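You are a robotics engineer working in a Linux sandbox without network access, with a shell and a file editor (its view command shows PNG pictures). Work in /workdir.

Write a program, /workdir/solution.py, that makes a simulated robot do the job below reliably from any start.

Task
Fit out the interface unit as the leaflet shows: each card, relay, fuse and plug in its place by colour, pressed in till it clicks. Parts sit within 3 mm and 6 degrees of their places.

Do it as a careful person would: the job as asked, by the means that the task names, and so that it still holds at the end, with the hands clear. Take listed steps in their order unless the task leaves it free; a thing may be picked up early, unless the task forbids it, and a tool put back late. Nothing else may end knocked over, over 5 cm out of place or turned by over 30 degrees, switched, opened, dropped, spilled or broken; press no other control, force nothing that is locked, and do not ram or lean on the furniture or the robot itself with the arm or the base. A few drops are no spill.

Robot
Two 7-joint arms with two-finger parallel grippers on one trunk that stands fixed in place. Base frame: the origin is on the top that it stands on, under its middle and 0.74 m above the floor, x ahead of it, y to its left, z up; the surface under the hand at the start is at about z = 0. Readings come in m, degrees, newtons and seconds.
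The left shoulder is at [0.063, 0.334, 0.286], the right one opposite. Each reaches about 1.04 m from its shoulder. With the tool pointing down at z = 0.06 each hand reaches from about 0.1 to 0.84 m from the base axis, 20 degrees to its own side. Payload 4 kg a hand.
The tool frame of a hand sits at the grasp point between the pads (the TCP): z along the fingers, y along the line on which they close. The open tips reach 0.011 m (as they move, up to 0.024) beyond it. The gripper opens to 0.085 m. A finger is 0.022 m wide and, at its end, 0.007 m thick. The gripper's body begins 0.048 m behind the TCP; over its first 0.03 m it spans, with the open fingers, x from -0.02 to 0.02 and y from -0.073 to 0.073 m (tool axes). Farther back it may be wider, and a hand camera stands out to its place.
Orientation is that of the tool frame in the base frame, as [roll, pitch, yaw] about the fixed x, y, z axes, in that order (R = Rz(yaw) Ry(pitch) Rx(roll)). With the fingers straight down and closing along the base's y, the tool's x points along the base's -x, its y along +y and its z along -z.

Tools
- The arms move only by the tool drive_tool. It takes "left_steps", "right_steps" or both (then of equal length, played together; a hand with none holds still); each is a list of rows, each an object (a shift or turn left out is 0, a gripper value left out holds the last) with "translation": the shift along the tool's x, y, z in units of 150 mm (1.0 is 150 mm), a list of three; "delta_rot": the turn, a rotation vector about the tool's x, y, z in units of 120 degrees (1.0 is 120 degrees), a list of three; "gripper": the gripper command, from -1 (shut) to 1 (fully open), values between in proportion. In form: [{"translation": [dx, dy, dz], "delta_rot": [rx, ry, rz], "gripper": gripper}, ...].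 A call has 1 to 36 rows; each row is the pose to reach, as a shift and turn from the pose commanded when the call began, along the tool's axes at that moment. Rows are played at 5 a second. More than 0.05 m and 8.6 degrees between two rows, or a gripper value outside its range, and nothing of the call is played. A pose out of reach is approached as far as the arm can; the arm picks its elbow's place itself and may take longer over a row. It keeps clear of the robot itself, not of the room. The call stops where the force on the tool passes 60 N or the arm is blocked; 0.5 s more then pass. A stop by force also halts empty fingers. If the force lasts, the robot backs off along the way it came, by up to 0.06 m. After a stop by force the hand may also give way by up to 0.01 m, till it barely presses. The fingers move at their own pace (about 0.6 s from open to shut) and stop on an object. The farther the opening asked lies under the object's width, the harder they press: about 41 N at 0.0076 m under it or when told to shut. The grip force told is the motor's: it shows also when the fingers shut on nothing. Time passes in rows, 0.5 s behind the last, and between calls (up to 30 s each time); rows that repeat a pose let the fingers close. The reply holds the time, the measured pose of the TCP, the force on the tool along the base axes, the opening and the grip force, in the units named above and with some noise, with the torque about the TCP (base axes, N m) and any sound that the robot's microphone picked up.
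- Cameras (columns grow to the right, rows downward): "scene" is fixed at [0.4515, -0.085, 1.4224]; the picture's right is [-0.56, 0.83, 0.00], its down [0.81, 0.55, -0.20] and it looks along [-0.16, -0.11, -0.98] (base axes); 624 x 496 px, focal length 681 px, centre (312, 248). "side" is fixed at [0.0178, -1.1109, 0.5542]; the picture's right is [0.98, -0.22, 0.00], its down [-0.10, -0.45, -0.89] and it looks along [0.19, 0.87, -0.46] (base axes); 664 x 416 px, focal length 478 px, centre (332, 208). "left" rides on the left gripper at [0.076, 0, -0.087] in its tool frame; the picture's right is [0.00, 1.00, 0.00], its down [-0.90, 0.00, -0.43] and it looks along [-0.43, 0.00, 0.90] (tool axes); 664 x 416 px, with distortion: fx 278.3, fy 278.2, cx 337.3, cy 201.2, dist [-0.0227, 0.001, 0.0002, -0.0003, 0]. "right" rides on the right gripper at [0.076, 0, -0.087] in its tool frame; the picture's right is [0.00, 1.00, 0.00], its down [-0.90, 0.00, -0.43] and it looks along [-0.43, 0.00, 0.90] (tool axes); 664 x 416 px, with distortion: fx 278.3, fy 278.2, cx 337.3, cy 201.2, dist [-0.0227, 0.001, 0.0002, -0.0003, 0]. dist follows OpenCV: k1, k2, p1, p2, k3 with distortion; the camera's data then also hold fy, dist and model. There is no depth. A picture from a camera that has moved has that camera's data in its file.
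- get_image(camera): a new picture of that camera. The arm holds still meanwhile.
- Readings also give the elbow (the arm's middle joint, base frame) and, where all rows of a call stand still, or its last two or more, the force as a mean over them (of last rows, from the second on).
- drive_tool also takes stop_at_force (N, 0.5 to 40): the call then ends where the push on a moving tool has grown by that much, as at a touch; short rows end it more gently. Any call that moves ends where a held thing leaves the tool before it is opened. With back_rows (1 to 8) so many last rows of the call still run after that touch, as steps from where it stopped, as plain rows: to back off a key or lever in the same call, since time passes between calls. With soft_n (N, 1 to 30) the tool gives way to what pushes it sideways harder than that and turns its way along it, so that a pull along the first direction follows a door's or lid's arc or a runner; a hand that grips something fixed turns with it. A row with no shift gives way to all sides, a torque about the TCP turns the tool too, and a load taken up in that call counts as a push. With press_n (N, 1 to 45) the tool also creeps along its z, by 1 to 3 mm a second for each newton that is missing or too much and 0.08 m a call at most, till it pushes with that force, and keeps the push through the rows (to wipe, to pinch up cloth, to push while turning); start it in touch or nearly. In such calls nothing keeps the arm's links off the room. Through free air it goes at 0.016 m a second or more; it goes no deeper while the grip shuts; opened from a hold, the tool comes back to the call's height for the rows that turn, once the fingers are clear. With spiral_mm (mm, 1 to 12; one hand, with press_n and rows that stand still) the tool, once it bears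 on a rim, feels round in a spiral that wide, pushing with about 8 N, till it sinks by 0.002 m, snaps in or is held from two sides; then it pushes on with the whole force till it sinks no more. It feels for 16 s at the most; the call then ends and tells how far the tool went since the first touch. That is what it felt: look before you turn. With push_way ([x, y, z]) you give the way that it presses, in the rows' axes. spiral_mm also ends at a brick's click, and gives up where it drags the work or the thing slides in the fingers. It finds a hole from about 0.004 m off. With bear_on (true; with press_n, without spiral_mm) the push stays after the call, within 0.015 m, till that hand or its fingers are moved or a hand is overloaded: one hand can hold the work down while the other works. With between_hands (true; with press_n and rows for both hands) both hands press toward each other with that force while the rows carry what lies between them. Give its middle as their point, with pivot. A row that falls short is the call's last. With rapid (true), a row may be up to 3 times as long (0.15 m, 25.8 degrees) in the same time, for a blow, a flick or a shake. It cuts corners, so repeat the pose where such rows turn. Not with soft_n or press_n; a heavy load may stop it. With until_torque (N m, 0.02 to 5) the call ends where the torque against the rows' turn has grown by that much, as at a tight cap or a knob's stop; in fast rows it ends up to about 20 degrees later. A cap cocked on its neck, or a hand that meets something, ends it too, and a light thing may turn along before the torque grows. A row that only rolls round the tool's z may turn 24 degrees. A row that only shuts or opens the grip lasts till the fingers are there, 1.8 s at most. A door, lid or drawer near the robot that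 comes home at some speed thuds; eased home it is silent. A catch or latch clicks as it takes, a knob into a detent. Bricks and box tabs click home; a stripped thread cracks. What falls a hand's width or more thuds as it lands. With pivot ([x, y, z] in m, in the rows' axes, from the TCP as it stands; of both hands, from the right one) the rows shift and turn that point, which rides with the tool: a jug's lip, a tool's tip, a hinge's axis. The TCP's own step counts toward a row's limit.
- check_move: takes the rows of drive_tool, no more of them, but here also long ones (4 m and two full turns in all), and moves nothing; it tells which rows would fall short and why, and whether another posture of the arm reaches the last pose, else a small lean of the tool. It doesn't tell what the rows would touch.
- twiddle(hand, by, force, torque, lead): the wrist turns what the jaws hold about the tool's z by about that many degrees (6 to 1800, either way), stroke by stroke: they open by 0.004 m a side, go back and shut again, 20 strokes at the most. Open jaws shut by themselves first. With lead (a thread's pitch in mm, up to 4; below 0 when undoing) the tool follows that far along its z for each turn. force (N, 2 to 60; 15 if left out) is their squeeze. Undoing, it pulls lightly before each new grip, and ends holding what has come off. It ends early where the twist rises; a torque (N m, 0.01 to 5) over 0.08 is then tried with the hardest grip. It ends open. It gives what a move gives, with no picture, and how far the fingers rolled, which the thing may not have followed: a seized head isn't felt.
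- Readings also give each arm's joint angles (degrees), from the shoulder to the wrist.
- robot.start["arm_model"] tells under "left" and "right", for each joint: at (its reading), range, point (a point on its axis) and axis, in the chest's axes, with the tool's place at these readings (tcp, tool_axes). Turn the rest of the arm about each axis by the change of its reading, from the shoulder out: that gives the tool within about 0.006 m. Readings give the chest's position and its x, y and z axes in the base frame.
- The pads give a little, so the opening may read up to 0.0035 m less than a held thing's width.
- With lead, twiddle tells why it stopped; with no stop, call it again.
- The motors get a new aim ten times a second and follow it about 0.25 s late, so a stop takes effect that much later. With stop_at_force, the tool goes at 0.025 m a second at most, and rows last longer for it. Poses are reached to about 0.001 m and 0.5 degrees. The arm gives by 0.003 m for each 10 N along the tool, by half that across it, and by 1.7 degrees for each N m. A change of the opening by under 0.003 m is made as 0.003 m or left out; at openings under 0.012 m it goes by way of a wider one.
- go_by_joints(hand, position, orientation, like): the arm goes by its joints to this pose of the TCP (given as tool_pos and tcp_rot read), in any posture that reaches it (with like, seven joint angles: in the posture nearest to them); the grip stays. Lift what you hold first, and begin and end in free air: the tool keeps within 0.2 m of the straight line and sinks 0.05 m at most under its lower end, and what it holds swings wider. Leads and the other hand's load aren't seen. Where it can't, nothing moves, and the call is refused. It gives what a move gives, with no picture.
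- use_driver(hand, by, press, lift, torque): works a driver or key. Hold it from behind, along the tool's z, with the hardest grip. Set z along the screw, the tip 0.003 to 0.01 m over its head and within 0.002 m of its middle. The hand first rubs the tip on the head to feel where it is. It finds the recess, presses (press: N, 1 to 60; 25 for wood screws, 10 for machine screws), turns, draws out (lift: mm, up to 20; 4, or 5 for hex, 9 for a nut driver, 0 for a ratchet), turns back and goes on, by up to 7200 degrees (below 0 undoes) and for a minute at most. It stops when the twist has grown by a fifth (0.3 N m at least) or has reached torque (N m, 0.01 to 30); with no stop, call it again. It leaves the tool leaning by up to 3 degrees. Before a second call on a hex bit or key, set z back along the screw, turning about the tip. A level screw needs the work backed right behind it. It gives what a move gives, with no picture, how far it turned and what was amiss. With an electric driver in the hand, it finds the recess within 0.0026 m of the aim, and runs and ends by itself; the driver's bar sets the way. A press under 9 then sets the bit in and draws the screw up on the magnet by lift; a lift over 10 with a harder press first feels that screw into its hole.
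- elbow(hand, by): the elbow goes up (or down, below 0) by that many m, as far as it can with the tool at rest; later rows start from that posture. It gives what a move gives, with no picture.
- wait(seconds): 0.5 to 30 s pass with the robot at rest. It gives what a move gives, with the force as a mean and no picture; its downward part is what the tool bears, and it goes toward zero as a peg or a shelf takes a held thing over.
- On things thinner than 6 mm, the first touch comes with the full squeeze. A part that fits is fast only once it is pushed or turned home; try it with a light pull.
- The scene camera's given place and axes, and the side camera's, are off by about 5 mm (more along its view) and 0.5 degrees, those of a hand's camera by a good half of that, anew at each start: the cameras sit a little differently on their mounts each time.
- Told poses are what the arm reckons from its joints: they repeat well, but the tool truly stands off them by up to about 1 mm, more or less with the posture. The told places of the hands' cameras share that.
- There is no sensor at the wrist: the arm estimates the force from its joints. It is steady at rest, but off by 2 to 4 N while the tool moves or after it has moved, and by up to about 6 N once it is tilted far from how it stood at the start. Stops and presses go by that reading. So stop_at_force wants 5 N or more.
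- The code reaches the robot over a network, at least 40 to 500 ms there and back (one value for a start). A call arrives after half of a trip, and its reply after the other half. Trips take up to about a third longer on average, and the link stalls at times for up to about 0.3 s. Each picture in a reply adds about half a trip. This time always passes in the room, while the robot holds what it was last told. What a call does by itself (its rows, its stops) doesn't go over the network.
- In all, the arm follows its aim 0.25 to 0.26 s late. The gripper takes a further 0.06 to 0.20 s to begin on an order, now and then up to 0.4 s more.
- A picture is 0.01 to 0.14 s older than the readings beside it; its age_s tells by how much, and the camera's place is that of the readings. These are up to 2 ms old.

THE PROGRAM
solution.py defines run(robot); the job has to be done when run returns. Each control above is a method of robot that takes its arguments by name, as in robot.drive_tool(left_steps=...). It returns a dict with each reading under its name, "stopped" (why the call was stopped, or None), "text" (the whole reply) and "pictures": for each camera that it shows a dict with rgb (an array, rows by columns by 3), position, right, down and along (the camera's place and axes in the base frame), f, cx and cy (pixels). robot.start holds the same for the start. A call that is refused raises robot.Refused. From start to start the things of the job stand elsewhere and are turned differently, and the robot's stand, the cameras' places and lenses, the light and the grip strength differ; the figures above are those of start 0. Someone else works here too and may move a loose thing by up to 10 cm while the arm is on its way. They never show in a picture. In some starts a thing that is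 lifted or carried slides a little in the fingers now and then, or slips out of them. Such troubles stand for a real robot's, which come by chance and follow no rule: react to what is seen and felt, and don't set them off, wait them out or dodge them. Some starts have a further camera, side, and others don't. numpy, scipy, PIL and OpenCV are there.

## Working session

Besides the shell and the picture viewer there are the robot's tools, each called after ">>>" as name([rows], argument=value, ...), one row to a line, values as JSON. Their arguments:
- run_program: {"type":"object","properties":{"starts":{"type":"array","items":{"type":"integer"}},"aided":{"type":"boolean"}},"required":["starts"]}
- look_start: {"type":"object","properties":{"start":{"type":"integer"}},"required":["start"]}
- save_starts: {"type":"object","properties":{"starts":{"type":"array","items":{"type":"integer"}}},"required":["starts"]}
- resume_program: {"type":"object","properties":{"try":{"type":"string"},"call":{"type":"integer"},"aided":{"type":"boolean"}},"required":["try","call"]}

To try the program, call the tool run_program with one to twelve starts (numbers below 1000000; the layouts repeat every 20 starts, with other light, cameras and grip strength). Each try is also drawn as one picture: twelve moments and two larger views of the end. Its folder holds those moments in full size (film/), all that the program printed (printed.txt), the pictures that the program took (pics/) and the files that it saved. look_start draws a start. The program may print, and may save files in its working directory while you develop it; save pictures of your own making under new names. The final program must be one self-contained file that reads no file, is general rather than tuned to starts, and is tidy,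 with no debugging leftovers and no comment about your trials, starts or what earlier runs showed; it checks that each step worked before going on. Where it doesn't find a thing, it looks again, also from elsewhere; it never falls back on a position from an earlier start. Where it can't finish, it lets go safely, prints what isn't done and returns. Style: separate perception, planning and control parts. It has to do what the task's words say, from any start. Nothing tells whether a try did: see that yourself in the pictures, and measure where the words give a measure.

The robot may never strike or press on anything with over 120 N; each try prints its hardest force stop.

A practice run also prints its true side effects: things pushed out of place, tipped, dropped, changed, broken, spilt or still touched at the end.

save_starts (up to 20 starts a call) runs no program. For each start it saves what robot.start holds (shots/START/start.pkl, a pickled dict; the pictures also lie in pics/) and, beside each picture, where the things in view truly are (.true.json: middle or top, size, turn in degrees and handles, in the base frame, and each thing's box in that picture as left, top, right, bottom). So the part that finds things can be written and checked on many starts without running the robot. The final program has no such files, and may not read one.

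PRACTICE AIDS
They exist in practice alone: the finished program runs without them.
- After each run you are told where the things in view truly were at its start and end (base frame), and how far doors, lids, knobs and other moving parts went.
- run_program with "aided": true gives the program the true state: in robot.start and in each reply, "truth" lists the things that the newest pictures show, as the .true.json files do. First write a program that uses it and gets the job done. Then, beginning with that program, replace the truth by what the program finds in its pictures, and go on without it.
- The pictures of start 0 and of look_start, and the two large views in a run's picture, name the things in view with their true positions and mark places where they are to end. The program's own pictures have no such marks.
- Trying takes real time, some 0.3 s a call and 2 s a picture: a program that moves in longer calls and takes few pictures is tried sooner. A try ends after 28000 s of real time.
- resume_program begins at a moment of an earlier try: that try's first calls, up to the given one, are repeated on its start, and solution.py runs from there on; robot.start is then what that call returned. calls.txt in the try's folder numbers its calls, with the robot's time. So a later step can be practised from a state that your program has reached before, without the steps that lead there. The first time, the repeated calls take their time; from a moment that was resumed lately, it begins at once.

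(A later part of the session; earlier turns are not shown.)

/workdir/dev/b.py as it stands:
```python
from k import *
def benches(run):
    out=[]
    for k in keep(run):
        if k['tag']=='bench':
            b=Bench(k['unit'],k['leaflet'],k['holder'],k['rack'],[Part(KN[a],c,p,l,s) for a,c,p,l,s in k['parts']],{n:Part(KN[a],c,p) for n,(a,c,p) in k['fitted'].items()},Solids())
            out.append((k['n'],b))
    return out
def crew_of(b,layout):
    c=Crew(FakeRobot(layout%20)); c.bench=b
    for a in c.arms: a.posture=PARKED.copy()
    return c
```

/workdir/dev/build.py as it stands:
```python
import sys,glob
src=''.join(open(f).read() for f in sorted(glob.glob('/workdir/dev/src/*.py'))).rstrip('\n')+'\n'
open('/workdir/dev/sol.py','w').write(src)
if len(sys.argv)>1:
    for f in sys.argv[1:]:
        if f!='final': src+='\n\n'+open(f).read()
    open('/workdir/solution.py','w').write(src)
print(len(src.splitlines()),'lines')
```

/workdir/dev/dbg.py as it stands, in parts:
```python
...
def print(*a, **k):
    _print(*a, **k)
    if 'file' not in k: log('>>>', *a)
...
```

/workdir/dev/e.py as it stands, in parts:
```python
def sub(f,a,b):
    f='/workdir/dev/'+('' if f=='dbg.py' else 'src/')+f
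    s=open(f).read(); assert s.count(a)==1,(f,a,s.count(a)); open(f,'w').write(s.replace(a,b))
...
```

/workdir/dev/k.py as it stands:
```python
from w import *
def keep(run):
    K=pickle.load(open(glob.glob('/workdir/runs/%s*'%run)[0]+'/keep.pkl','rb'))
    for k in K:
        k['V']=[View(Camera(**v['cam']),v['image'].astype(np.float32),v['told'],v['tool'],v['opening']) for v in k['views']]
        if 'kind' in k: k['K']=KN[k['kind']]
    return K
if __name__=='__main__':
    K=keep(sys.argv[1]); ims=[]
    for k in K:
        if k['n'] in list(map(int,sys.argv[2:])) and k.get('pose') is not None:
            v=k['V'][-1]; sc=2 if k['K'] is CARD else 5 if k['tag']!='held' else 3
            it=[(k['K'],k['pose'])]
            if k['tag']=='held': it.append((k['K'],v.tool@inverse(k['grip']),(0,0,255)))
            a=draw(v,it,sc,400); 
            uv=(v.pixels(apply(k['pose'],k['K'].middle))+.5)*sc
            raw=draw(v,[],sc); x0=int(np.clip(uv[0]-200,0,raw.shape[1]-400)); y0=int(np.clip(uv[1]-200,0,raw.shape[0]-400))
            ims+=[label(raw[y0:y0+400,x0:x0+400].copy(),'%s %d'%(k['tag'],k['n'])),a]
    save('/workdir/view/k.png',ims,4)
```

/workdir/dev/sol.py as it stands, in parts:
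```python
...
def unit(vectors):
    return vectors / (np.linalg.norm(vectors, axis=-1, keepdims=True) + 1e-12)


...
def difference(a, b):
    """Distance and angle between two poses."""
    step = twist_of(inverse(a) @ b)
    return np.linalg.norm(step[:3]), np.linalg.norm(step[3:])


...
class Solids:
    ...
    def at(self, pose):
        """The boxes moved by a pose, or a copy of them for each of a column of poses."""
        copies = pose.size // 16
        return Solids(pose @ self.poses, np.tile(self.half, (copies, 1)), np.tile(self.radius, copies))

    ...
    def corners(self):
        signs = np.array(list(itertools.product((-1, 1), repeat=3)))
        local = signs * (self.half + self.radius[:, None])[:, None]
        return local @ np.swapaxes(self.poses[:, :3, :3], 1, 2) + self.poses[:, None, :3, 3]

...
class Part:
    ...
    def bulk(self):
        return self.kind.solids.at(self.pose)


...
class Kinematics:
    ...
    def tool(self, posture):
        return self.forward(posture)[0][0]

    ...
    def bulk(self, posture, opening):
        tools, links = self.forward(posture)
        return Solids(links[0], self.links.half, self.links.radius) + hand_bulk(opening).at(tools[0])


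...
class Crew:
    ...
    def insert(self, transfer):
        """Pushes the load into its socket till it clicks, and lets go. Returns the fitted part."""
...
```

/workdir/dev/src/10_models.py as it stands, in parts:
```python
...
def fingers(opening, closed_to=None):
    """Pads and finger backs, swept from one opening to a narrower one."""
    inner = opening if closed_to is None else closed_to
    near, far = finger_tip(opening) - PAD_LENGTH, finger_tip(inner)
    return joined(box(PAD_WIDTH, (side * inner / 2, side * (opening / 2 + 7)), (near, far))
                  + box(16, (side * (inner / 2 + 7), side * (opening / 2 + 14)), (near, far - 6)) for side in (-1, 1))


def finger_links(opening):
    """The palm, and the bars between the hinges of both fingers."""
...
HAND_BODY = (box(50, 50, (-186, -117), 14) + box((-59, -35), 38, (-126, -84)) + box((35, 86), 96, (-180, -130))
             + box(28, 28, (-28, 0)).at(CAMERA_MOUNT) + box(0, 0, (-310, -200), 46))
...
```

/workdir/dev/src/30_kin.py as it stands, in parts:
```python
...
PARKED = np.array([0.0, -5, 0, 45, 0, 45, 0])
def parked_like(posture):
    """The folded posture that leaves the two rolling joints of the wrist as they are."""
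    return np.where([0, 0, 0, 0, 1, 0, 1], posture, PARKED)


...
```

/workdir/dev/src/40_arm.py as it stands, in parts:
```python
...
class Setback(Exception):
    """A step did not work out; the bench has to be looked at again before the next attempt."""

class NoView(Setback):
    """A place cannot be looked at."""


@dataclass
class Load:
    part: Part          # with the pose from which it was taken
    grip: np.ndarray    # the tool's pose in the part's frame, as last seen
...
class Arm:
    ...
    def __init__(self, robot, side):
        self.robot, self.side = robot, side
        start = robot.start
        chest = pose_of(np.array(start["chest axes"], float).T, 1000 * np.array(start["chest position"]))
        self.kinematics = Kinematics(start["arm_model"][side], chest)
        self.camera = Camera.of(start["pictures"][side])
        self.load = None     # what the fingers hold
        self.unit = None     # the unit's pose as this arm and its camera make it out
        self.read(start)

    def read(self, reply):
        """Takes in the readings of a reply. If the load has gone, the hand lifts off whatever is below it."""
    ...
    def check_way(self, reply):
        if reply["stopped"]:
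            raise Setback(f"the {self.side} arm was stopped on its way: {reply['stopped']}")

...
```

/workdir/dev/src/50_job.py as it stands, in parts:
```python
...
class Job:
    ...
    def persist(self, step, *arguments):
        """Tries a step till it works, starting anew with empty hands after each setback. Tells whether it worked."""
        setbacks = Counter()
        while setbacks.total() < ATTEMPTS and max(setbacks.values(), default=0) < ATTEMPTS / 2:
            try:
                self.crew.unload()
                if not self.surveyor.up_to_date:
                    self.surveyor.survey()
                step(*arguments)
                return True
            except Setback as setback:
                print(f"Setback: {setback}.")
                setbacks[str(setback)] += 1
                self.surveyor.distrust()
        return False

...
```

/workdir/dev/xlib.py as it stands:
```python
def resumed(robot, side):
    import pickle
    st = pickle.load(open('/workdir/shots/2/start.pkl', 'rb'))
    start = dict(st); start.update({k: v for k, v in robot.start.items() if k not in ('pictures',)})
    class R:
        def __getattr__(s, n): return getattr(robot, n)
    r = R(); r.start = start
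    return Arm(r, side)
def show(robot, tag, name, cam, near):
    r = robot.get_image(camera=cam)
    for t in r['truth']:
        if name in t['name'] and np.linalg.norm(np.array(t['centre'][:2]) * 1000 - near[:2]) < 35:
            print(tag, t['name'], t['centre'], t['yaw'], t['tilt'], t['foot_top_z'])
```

View /workdir/runs/042_start207/film.png

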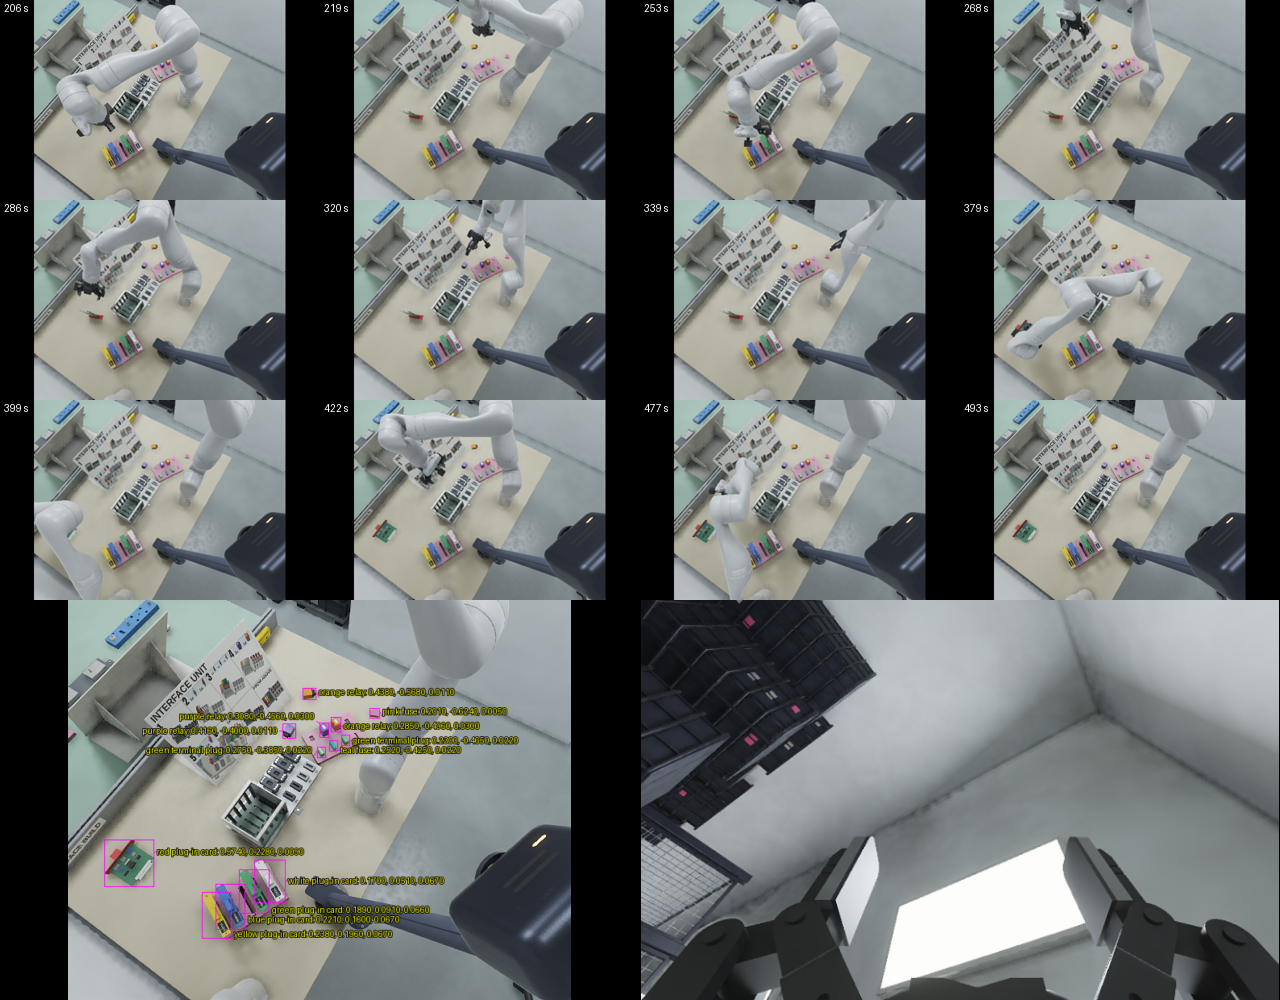

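```bash
cd /workdir && cat > dev/x4.py <<'E'
def run(robot):
    import pickle
    pickle.dump({k: v for k, v in robot.start.items()}, open('st.pkl', 'wb'))
    for k, v in robot.start.items():
        if k.startswith('left'): print(k, v)
    for c in ('left', 'scene', 'side'):
        try: robot.get_image(camera=c)
        except Exception as e: print(e)
E
python3 dev/build.py dev/xlib.py dev/x4.py
```

```text
2062 lines
```

>>> resume_program(try="042_start207", call=174)

```text
start 207: the program ran to its end; ended at 484 s after 3 calls; force stops 1, the hardest at 75 N; side effects: none; picture: runs/043_start207/film.png
truly, at the start (base frame, m): red plug-in card middle [0.204, 0.124, 0.067], turned -115.0 degrees; white plug-in card middle [0.17, 0.051, 0.067], turned -115.0 degrees; yellow plug-in card middle [0.238, 0.196, 0.067], turned -115.0 degrees; green plug-in card middle [0.187, 0.088, 0.067], turned -115.0 degrees; blue plug-in card middle [0.221, 0.16, 0.067], turned -115.0 degrees; orange relay middle [0.285, -0.496, 0.03], turned -120.0 degrees; purple relay middle [0.416, -0.4, 0.011], turned -85.0 degrees; purple relay middle [0.308, -0.456, 0.03], turned -120.0 degrees; orange relay middle [0.438, -0.568, 0.011], turned 42.0 degrees; pink fuse middle [0.201, -0.624, 0.005], turned -67.0 degrees; teal fuse middle [0.252, -0.425, 0.022], turned -120.0 degrees; green terminal plug middle [0.275, -0.385, 0.022], turned -120.0 degrees; green terminal plug middle [0.23, -0.465, 0.022], turned -120.0 degrees; leaflet middle [0.592, -0.322, 0.133], turned -93.0 degrees; relay holder middle [0.269, -0.461, 0.008], turned -120.0 degrees
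truly, at the end (base frame, m): red plug-in card middle [0.464, 0.054, 0.061], turned -73.0 degrees; white plug-in card middle [0.17, 0.051, 0.067], turned -115.0 degrees; yellow plug-in card middle [0.238, 0.196, 0.067], turned -115.0 degrees; green plug-in card middle [0.189, 0.091, 0.066], turned -115.0 degrees; blue plug-in card middle [0.221, 0.16, 0.067], turned -115.0 degrees; orange relay middle [0.285, -0.496, 0.03], turned -120.0 degrees; purple relay middle [0.416, -0.4, 0.011], turned -85.0 degrees; purple relay middle [0.308, -0.456, 0.03], turned -120.0 degrees; orange relay middle [0.438, -0.568, 0.011], turned 42.0 degrees; pink fuse middle [0.201, -0.624, 0.005], turned -67.0 degrees; teal fuse middle [0.252, -0.425, 0.022], turned -120.0 degrees; green terminal plug middle [0.275, -0.385, 0.022], turned -120.0 degrees; green terminal plug middle [0.23, -0.465, 0.022], turned -120.0 degrees
left_tool_pos [0.5383, 0.405, 0.9697]
left_tcp_rot [84.5, -18.5, 115.3]
left_wrist_force [-0.7, -0.5, 1.5]
left_moment [0.22, -0.17, 0.14]
left_grip_width 0.0848
left_grip_force 0.0
left_joint angles [2.9, -0.6, -10.2, 42.2, 47.9, 53.3, -101.2]
left_elbow [0.054, 0.3358, 0.7068]
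```

```bash
cd /workdir && grep -h "stopped" runs/0[234]*/log.txt | sed -E 's/^.*(stopped[^(]*\()/\1/; s/[0-9]+/N/g; s/left hand|right hand/H/' | cut -c1-90 | sort | uniq -c | sort -rn | head; grep -l "stopped on its way" runs/*/printed.txt; cat > dev/x5.py <<'E'
from b import *
n,b=benches('041_start207')[0]
c=crew_of(b,7); k=c.left.kinematics
print(b.unit[:2,3])
q=np.array([2.9,-0.6,-10.2,42.2,47.9,53.3,-101.2])
h=(fingers(85)+finger_links(85)+HAND_BODY).at(k.tool(q)); print(k.tool(q)[:3,3], h.corners()[...,1].max(1).round())
for q in ([0.8,-4.1,-1.5,44.5,32,46.1,80.6],[0,-5,0,45,0,45,0],[0,-5,0,45,0,45,90],[0,-5,0,45,0,45,-90],[8,-5,0,45,0,45,-90],[8,-5,0,45,0,45,90],[8,-5,0,45,0,45,40]):
    q=np.array(q,float)
    for a in c.arms: print(q,a.side,a.kinematics.tool(q)[:3,3].round(),np.abs(a.kinematics.bulk(q,85).corners()[...,1]).max().round())
E
python3 dev/x5.py; grep -n "parked_like\|PARKED\|parking\|is_parked" dev/src/*.py | cut -c1-150
```

```text
     29 stopped in row N (H): the force on the tool changed by as much as was asked; the commanded
     14 stopped (H): the force on the tool passed its limit at N N (the readings are from after th
      6 stopped in row N (H): the held thing left the tool; the commanded pose is now the measured
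      6 stopped (H): the held thing left the tool; the commanded pose is now the measured one
runs/015_start77/printed.txt
runs/016_start75/printed.txt
runs/042_start207/printed.txt
[ 319.86 -182.63]
[539.16 404.65 969.29] [435. 432. 405. 397. 392. 385. 396. 374. 428. 428. 427. 405. 415. 410. 347. 442. 454. 398.]
[ 0.8 -4.1 -1.5 44.5 32.  46.1 80.6] left [521. 427. 986.] 462.0
[ 0.8 -4.1 -1.5 44.5 32.  46.1 80.6] right [ 521. -427.  986.] 462.0
[ 0. -5.  0. 45.  0. 45.  0.] left [534. 329. 973.] 408.0
[ 0. -5.  0. 45.  0. 45.  0.] right [ 534. -329.  972.] 408.0
[ 0. -5.  0. 45.  0. 45. 90.] left [534. 328. 973.] 395.0
[ 0. -5.  0. 45.  0. 45. 90.] right [ 534. -329.  973.] 396.0
[  0.  -5.   0.  45.   0.  45. -90.] left [534. 329. 972.] 435.0
[  0.  -5.   0.  45.   0.  45. -90.] right [ 534. -329.  972.] 435.0
[  8.  -5.   0.  45.   0.  45. -90.] left [529. 263. 972.] 409.0
[  8.  -5.   0.  45.   0.  45. -90.] right [ 529. -263.  972.] 409.0
[ 8. -5.  0. 45.  0. 45. 90.] left [529. 263. 973.] 409.0
[ 8. -5.  0. 45.  0. 45. 90.] right [ 529. -263.  973.] 409.0
[ 8. -5.  0. 45.  0. 45. 40.] left [529. 263. 973.] 409.0
[ 8. -5.  0. 45.  0. 45. 40.] right [ 529. -263.  973.] 409.0
dev/src/30_kin.py:6:PARKED = np.array([0.0, -5, 0, 45, 0, 45, 0])
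dev/src/30_kin.py:9:def parked_like(posture):
dev/src/30_kin.py:11:    return np.where([0, 0, 0, 0, 1, 0, 1], posture, PARKED)
dev/src/30_kin.py:116:    nodes = [start, goal] + [np.r_[posture[0], parked_like(posture)[1:]] for posture in (start, goal)]
dev/src/33_grip.py:195:        costs += np.abs(postures - arm.posture).max(1) / 90 + 2 * arm.is_parked
dev/src/33_grip.py:227:        return (plan.cost + 0.7 * plan.arm.is_parked + 1.2 * grips + 3 * places
dev/src/40_arm.py:61:    def parking(self):
dev/src/40_arm.py:62:        return parked_like(self.posture)
dev/src/40_arm.py:65:    def is_parked(self):
dev/src/40_arm.py:66:        return np.abs(self.posture - self.parking)[[1, 3, 5]].max() < 8
dev/src/41_crew.py:19:        return self.bench.obstacles(without) + other.kinematics.bulk(other.parking, FULL_OPENING)
dev/src/41_crew.py:34:        return arm.is_parked or self.go(arm, arm.parking)
dev/src/41_crew.py:42:        options = [(cost + arm.is_parked, arm, posture, tool) for arm in arms or self.arms for cost, posture, tool
```

```bash
cd /workdir && grep -h "stopped on its way" runs/015_start77/printed.txt runs/016_start75/printed.txt | cut -c1-150 | head -3; python3 - <<'E'
import sys; sys.path.insert(0,'/workdir/dev')
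from e import *
sub('30_kin.py','PARKED = np.array([0.0, -5, 0, 45, 0, 45, 0])','PARKED = np.array([8.0, -5, 0, 45, 0, 45, 0])   # raised, and turned in a little to keep off the wall')
sub('30_kin.py','''    """The folded posture that leaves the two rolling joints of the wrist as they are."""
    return np.where([0, 0, 0, 0, 1, 0, 1], posture, PARKED)''','''    """The parked posture with the hand rolled as in the given one."""
    return np.r_[PARKED[:6], posture[6]]''')
sub('40_arm.py','return np.abs(self.posture - self.parking)[[1, 3, 5]].max() < 8','return difference(self.pose, self.kinematics.tool(PARKED))[0] < 25')
sub('40_arm.py','''class NoView(Setback):
    """A place cannot be looked at."""
''','''class NoView(Setback):
    """A place cannot be looked at."""


class Hazard(Exception):
    """It is not safe to go on."""
''')
sub('40_arm.py','''        self.read(start)
''','''        self.bumps = 0       # how often it has run into something unforeseen
        self.read(start)
''')
sub('40_arm.py','''            raise Setback(f"the {self.side} arm was stopped on its way: {reply['stopped']}")''','''            self.bumps += "held thing" not in reply["stopped"]
            raise (Setback if self.bumps < 3 else Hazard)(f"the {self.side} arm was stopped on its way")''')
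sub('50_job.py','''            except Setback as setback:
                print(f"While leaving, {setback}.")''','''            except (Setback, Hazard) as trouble:
                print(f"While leaving, {trouble}.")''')
sub('50_job.py','''    except Setback as setback:
        print(f"Giving up: {setback}.")''','''    except (Setback, Hazard) as trouble:
        print(f"Giving up: {trouble}.")''')
E
echo "RES = ('035_start207', 62, 'red card', [0])" > /tmp/r.py; python3 dev/build.py dev/dbg.py /tmp/r.py dev/res.py; cat dev/t.py | head -30
```

```text
Setback: the left arm was stopped on its way: stopped (left hand): the held thing left the tool; the commanded pose is now the measured one.
Setback: the left arm was stopped on its way: stopped (left hand): the held thing left the tool; the commanded pose is now the measured one.
2173 lines
from b import *
for k in map(int,sys.argv[1:]):
    b,arms=world(k); o=''; c=crew_of(b,k)
    for i,((kind,seat),col) in enumerate(zip(SOCKETS,WANT)):
        parts=[p for p in b.parts if p.kind is kind and p.colour==col]
        t=time.process_time()
        p=choose_transfer(parts,b.unit@seat,c,[])
        if p:
            part=p.part; o+=' %s%s%s%.1f+%.1f(%.1f %d/%d)'%(kind.name[0],p.arm.side[0].upper(),'*' if p.staged else '',p.cost,route_cost(p,c),p.grip.cost,tilts(part.pose@p.grip.pose),tilts(p.target@p.grip.pose))
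        else: part=parts[0]; o+=' %s NONE'%part
        if time.process_time()-t>4: o+='[%ds]'%(time.process_time()-t)
        b.parts.remove(part); part.pose=b.unit@seat; b.fitted[i]=part
    print(k,o,flush=True)
```

>>> resume_program(try="035_start207", call=73)

```text
start 207: the program ran to its end; ended at 765 s after 200 calls; force stops 0; side effects: none; picture: runs/044_start207/film.png
truly, at the start (base frame, m): red plug-in card middle [0.204, 0.124, 0.067], turned -115.0 degrees; white plug-in card middle [0.17, 0.051, 0.067], turned -115.0 degrees; yellow plug-in card middle [0.238, 0.196, 0.067], turned -115.0 degrees; green plug-in card middle [0.187, 0.088, 0.067], turned -115.0 degrees; blue plug-in card middle [0.221, 0.16, 0.067], turned -115.0 degrees; orange relay middle [0.285, -0.496, 0.03], turned -120.0 degrees; purple relay middle [0.416, -0.4, 0.011], turned -85.0 degrees; purple relay middle [0.308, -0.456, 0.03], turned -120.0 degrees; orange relay middle [0.438, -0.568, 0.011], turned 42.0 degrees; pink fuse middle [0.201, -0.624, 0.005], turned -67.0 degrees; teal fuse middle [0.252, -0.425, 0.022], turned -120.0 degrees; green terminal plug middle [0.275, -0.385, 0.022], turned -120.0 degrees; green terminal plug middle [0.23, -0.465, 0.022], turned -120.0 degrees; leaflet middle [0.592, -0.322, 0.133], turned -93.0 degrees; relay holder middle [0.269, -0.461, 0.008], turned -120.0 degrees
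truly, at the end (base frame, m): red plug-in card middle [0.32, -0.039, 0.077], turned -90.0 degrees; white plug-in card middle [0.17, 0.051, 0.067], turned -115.0 degrees; yellow plug-in card middle [0.238, 0.196, 0.067], turned -115.0 degrees; green plug-in card middle [0.189, 0.091, 0.066], turned -115.0 degrees; blue plug-in card middle [0.221, 0.16, 0.067], turned -115.0 degrees; orange relay middle [0.285, -0.496, 0.03], turned -120.0 degrees; purple relay middle [0.416, -0.4, 0.011], turned -85.0 degrees; purple relay middle [0.308, -0.456, 0.03], turned -120.0 degrees; orange relay middle [0.438, -0.568, 0.011], turned 42.0 degrees; pink fuse middle [0.201, -0.624, 0.005], turned -67.0 degrees; teal fuse middle [0.252, -0.425, 0.022], turned -120.0 degrees; green terminal plug middle [0.275, -0.385, 0.022], turned -120.0 degrees; green terminal plug middle [0.23, -0.465, 0.022], turned -120.0 degrees; card holder middle [0.204, 0.125, 0.02], turned -115.0 degrees; leaflet middle [0.592, -0.322, 0.133], turned -93.0 degrees
Setback: the red card is not where it was.
Setback: the red card has slipped out of the fingers.
Not done: the white card (place 2), the yellow card (place 3), the green card (place 4), the blue card (place 5), the orange relay (place 6), the purple relay (place 7), the purple relay (place 8), the orange relay (place 9), the pink fuse (place 10), the teal fuse (place 11), the green plug (place 12), the green plug (place 13).
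```

```bash
cd /workdir && ls dev dev/src runs | head -120 && wc -l dev/src/*.py && cat dev/build.py && cat dev/dbg.py && cat dev/sum.sh
```

```text
dev:
alltruth.py
b.py
build.py
c114.py
c2.py
cage.par
cal.pkl
cam.py
collect.py
d.py
dbg.py
dd.py
drops.py
e.py
exp1.py
exp2.py
exp3.py
exp4.py
exp5.py
fit0.py
h0.py
h1.py
h2.py
h3.py
h4.py
h5.py
hcard.pkl
inject.py
k.py
lean.py
lib0.py
loose.pkl
m_cage.py
m_unit.py
mont.py
res.py
s112.py
sat.py
sheet.py
slides.py
sol.py
solution_016.py
src
src_bak_030
src_bak_032
src_bak_035
sum.sh
t.py
t2.py
th.py
tp.py
truth.py
ts.py
unit.par
w.py
x1.py
x2.py
x3.py
x4.py
x5.py
xlib.py

dev/src:
00_head.py
10_models.py
20_view.py
21_colour.py
22_fit.py
23_find.py
30_kin.py
32_look.py
33_grip.py
40_arm.py
41_crew.py
42_survey.py
50_job.py

runs:
002_start2
003_start2
004_start2
005_start2
006_start2
007_start2
008_start0
009_start0
010_start21
010_start22
010_start23
010_start24
010_start25
010_start26
010_start27
010_start28
010_start29
010_start30
011_start31
011_start32
011_start33
011_start34
011_start35
011_start36
011_start37
011_start38
011_start39
011_start45
011_start46
011_start50
012_start33
013_start33
014_start2
015_start61
015_start63
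015_start64
015_start67
015_start68
015_start77
016_start60
016_start65
   212 dev/src/00_head.py
   206 dev/src/10_models.py
    80 dev/src/20_view.py
   165 dev/src/21_colour.py
   112 dev/src/22_fit.py
   259 dev/src/23_find.py
   163 dev/src/30_kin.py
    41 dev/src/32_look.py
   244 dev/src/33_grip.py
   167 dev/src/40_arm.py
   155 dev/src/41_crew.py
   146 dev/src/42_survey.py
    93 dev/src/50_job.py
  2043 total
import sys,glob
src=''.join(open(f).read() for f in sorted(glob.glob('/workdir/dev/src/*.py'))).rstrip('\n')+'\n'
open('/workdir/dev/sol.py','w').write(src)
if len(sys.argv)>1:
    for f in sys.argv[1:]:
        if f!='final': src+='\n\n'+open(f).read()
    open('/workdir/solution.py','w').write(src)
print(len(src.splitlines()),'lines')
# ---- debugging wrapper (development only)
import time as _t, pickle as _pk, traceback as _tb
np.set_printoptions(suppress=True, linewidth=200, precision=1)
_LOG = open('log.txt', 'w'); _ST = {'clock': 0, 'truth': [], 'n': 0, 'pic': 0}; _KEEP = []
def log(*a):
    print('%6.1f #%d' % (_ST['clock'], _ST['n']), *a, file=_LOG, flush=True)
_print = print
def print(*a, **k):
    _print(*a, **k)
    if 'file' not in k: log('>>>', *a)
def _wrap(owner, name, after):
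    old = owner[name] if isinstance(owner, dict) else getattr(owner, name)
    def new(*a, **k):
        r = old(*a, **k)
        try: after(r, *a, **k)
        except Exception: log('DBGERR', _tb.format_exc())
        return r
    if isinstance(owner, dict): owner[name] = new
    else: setattr(owner, name, new)
def _f(f): return 'sup %.2f agr %.2f seen %.2f' % (f.support, f.agreement, f.seen)
def _keep(tag, view, **k):
    views = view if isinstance(view, list) else [view]
    _KEEP.append(dict(tag=tag, n=_ST['n'], views=[dict(cam=dict(v.camera.__dict__), image=v.image, told=v.told_pose, tool=v.tool, opening=v.opening) for v in views], **k))
def _terr(name, centre):
    c = [np.array(t['centre']) * 1000 - centre for t in _ST['truth'] if t['name'].split()[0] == name.split()[0] and t['name'].split()[-1] == name.split()[-1]]
    return min(c, key=np.linalg.norm) if c else None
G = globals()
_wrap(G, 'locate_unit', lambda r, v: log('unit', _f(r), r.pose[:3, 3], '%.1f' % heading(r.pose)))
_wrap(G, 'refit_unit', lambda r, v, p: log(' refit_unit', _f(r)))
_wrap(G, 'correct_mount', lambda r, v, f: log('calibrate', r[0][:2, 3], '%.2f misfit %.2f' % (heading(r[0]), r[1]), twist_of(v[0].camera.correction), v[0].camera.gains * 100))
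_wrap(G, 'locate', lambda r, v, *a, **k: log('locate', None if r is None else (r[:2, 3], round(heading(r), 1))))
_wrap(G, 'read_leaflet', lambda r, *a: log('leaflet', r and ' '.join(c[:3] for c in r)))
_wrap(G, 'parts_in_holder', lambda r, *a: log('holder', round(heading(r[0])), [str(p) for p in r[1]]))
_wrap(G, 'cards_in_rack', lambda r, *a: log('rack', round(heading(r[0])), [(p.colour, round(heading(p.pose))) for p in r[1]]))
def _il(r, v, kind, col, place, b):
    log('identify', col, kind.name, len(v), place[:2], ['%.2f/%.2f' % (f.support, f.agreement) for f in r[:3]], r and _terr(col + ' ' + kind.name, apply(r[0].pose, kind.middle)))
    _keep('identify', v, kind=kind.name, colour=col, place=place, pose=r[0].pose if r else None)
_wrap(G, 'identify_loose', _il)
def _is(r, v, kind, col, place, b, l):
    log('stray', col, kind.name, len(v), place, ['%.2f/%.2f' % (f.support, f.agreement) for f in r[:3]], r and (_terr(col + ' ' + kind.name, apply(r[0].pose, kind.middle)), round(angles_to(r[0].pose[:3, 2], UP))))
    _keep('stray', v, kind=kind.name, colour=col, place=place, pose=r[0].pose if r else None, blockers=b.__dict__, lookalikes=l.__dict__)
_wrap(G, 'identify_stray', _is)
_wrap(G, 'spot_paint', lambda r, v, f, *a: log('spots', f, len(v), *[p.astype(int) for p in r]))
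def _state(b): return dict(unit=b.unit, holder=b.holder, rack=b.rack, leaflet=b.leaflet, parts=[(p.kind.name, p.colour, p.pose, p.loose, p.stray) for p in b.parts], fitted={n: (p.kind.name, p.colour, p.pose) for n, p in b.fitted.items()})
def _sv(r, s):
    log('SURVEYED missing', [(k.name, c) for k, c in s.bench.missing()])
    _KEEP.append(dict(tag='bench', n=_ST['n'], views=[], truth=_ST['truth'], **_state(s.bench)))
_wrap(Surveyor, 'survey', _sv)
def _rp(r, v, part, b):
    log('refit', part, _f(r), 'moved', twist_of(inverse(part.pose) @ r.pose), 'truth', _terr(str(part), apply(r.pose, part.kind.middle)))
    _keep('refit', v, kind=part.kind.name, colour=part.colour, pose=r.pose, before=part.pose, truth=_ST['truth'], loose=part.loose)
_wrap(G, 'refit_part', _rp)
def _fh(r, v, part, grip):
    pads = v.tool @ shift(z=finger_tip(v.opening) - 10)
    log('held', part, _f(r), 'moved', twist_of(inverse(pads) @ r.pose @ grip @ inverse(v.tool) @ pads), 'truth', _terr(str(part), apply(r.pose, part.kind.middle)))
    e = _terr(str(part), apply(v.tool @ inverse(grip), part.kind.middle))
    if e is not None: log('   SLIDE true', v.tool[:3, :3].T @ e, 'fit', v.tool[:3, :3].T @ (apply(r.pose, part.kind.middle) - apply(v.tool @ inverse(grip), part.kind.middle)), 'g', -10 * v.tool[2, :3])
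    _keep('held', v, kind=part.kind.name, colour=part.colour, pose=r.pose, grip=grip, source=part.pose, truth=_ST['truth'])
_wrap(G, 'fit_held', _fh)
_wrap(Crew, 'sight_unit', lambda r, s, arm, v, place: log(' sight', (inverse(arm.unit @ place) @ r @ place)[:3, 3]))
def _ch(p, parts, seat, crew, failed):
    _KEEP.append(dict(tag='bench', n=_ST['n'], views=[], truth=_ST['truth'], postures=[a.posture for a in crew.arms], seat=seat, **_state(crew.bench)))
    if p is None: return
    part = p.part
    log('== socket', len(crew.bench.fitted), part, 'STRAY' if part.stray else 'loose' if part.loose else '', p.arm.side, 'STAGED' if p.staged else '', 'cost %.1f grip %.1f w %d tilt %d/%d cam%+.1f' % (p.cost, p.grip.cost, p.grip.width, tilts(part.pose @ p.grip.pose), tilts(p.target @ p.grip.pose), (p.target @ p.grip.pose)[2, 0]), p.target[:2, 3], 'cpu %.0f' % _t.process_time())
_wrap(G, 'choose_transfer', _ch)
def _ip(r, v, part, b):
    fit = fit_upright([v], part.kind, part.pose, 1.5, 2, 1, 1, paint=part.colour, blockers=b)
    log('inplace', r, part, _f(fit), '%.1f %.1f' % difference(fit.pose, part.pose))
_wrap(G, 'is_in_place', _ip)
def _mv(r, s, pose, *a, **k):
    if not r: log('  move short', pose[:3, 3] - s.pose[:3, 3], 'ang %.1f' % difference(pose, s.pose)[1])
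_wrap(Arm, 'move', _mv)
_wrap(Crew, 'go', lambda r, s, arm, p: r or log('  NO ROUTE', arm.side, arm.posture, p))
_run = run
def run(robot):
    def hook(name):
        old = getattr(robot, name)
        def new(**k):
            _ST['n'] += 1
            side = 'left' if 'left_steps' in k or k.get('hand') == 'left' else 'right'
            before = _ST.get(side)
            try: r = old(**k)
            except robot.Refused as e: log('  REFUSED', side, str(e)[:40]); _ST['n'] -= 1; raise
            _ST['clock'] = r.get('clock', _ST['clock'])
            if r.get('truth'): _ST['truth'] = r['truth']
            if side + '_tool_pos' in r: _ST[side] = np.array(r[side + '_tool_pos']) * 1000
            for sd in ('left', 'right'):
                if sd + '_joint angles' in r: _ST[sd + 'q'] = np.array(r[sd + '_joint angles'])
            if 'press_n' in k: log('  press', k['press_n'], k.get('spiral_mm', ''), _ST[side] - before, 'z %.1f' % _ST[side][2], 'F', r[side + '_wrist_force'], 'w %.1f' % (1000 * r[side + '_grip_width']), r.get('heard'), (r['stopped'] or '')[30:110])
            elif r.get('stopped') or r.get('heard'): log('  ', name, 'heard', r.get('heard'), (r['stopped'] or '')[:140])
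            return r
        setattr(robot, name, new)
    for n in ('drive_tool', 'go_by_joints', 'get_image'): hook(n)
    try: _run(robot)
    except Exception: log(_tb.format_exc()); _print(_tb.format_exc()[-400:])
    finally:
        log('END cpu %.0f rss %d' % (_t.process_time(), __import__('resource').getrusage(0).ru_maxrss / 1024)); _pk.dump(_KEEP, open('keep.pkl', 'wb'))
_wrap(G, 'plan_presses', lambda r, part, crew: log('  top', part, len(r), r and (r[0][0].side, r[0][2][:3, 3], round(heading(r[0][2])))))
#!/bin/bash
for d in /workdir/runs/$1*; do echo "$(basename $d): $(grep -E 'END' $d/log.txt) | staged $(grep -c STAGED $d/log.txt) presses $(grep -c ' press ' $d/log.txt) spirals $(grep -cE ' press [0-9.]+ [0-9]' $d/log.txt) held $(grep -c ' held ' $d/log.txt)"; grep -E ">>>|DBGERR|Traceback|NO ROUTE|inplace False" $d/log.txt | grep -v "Done: every" | grep -v "inplace False" | cut -c1-150 | head -${2:-8}; done
```

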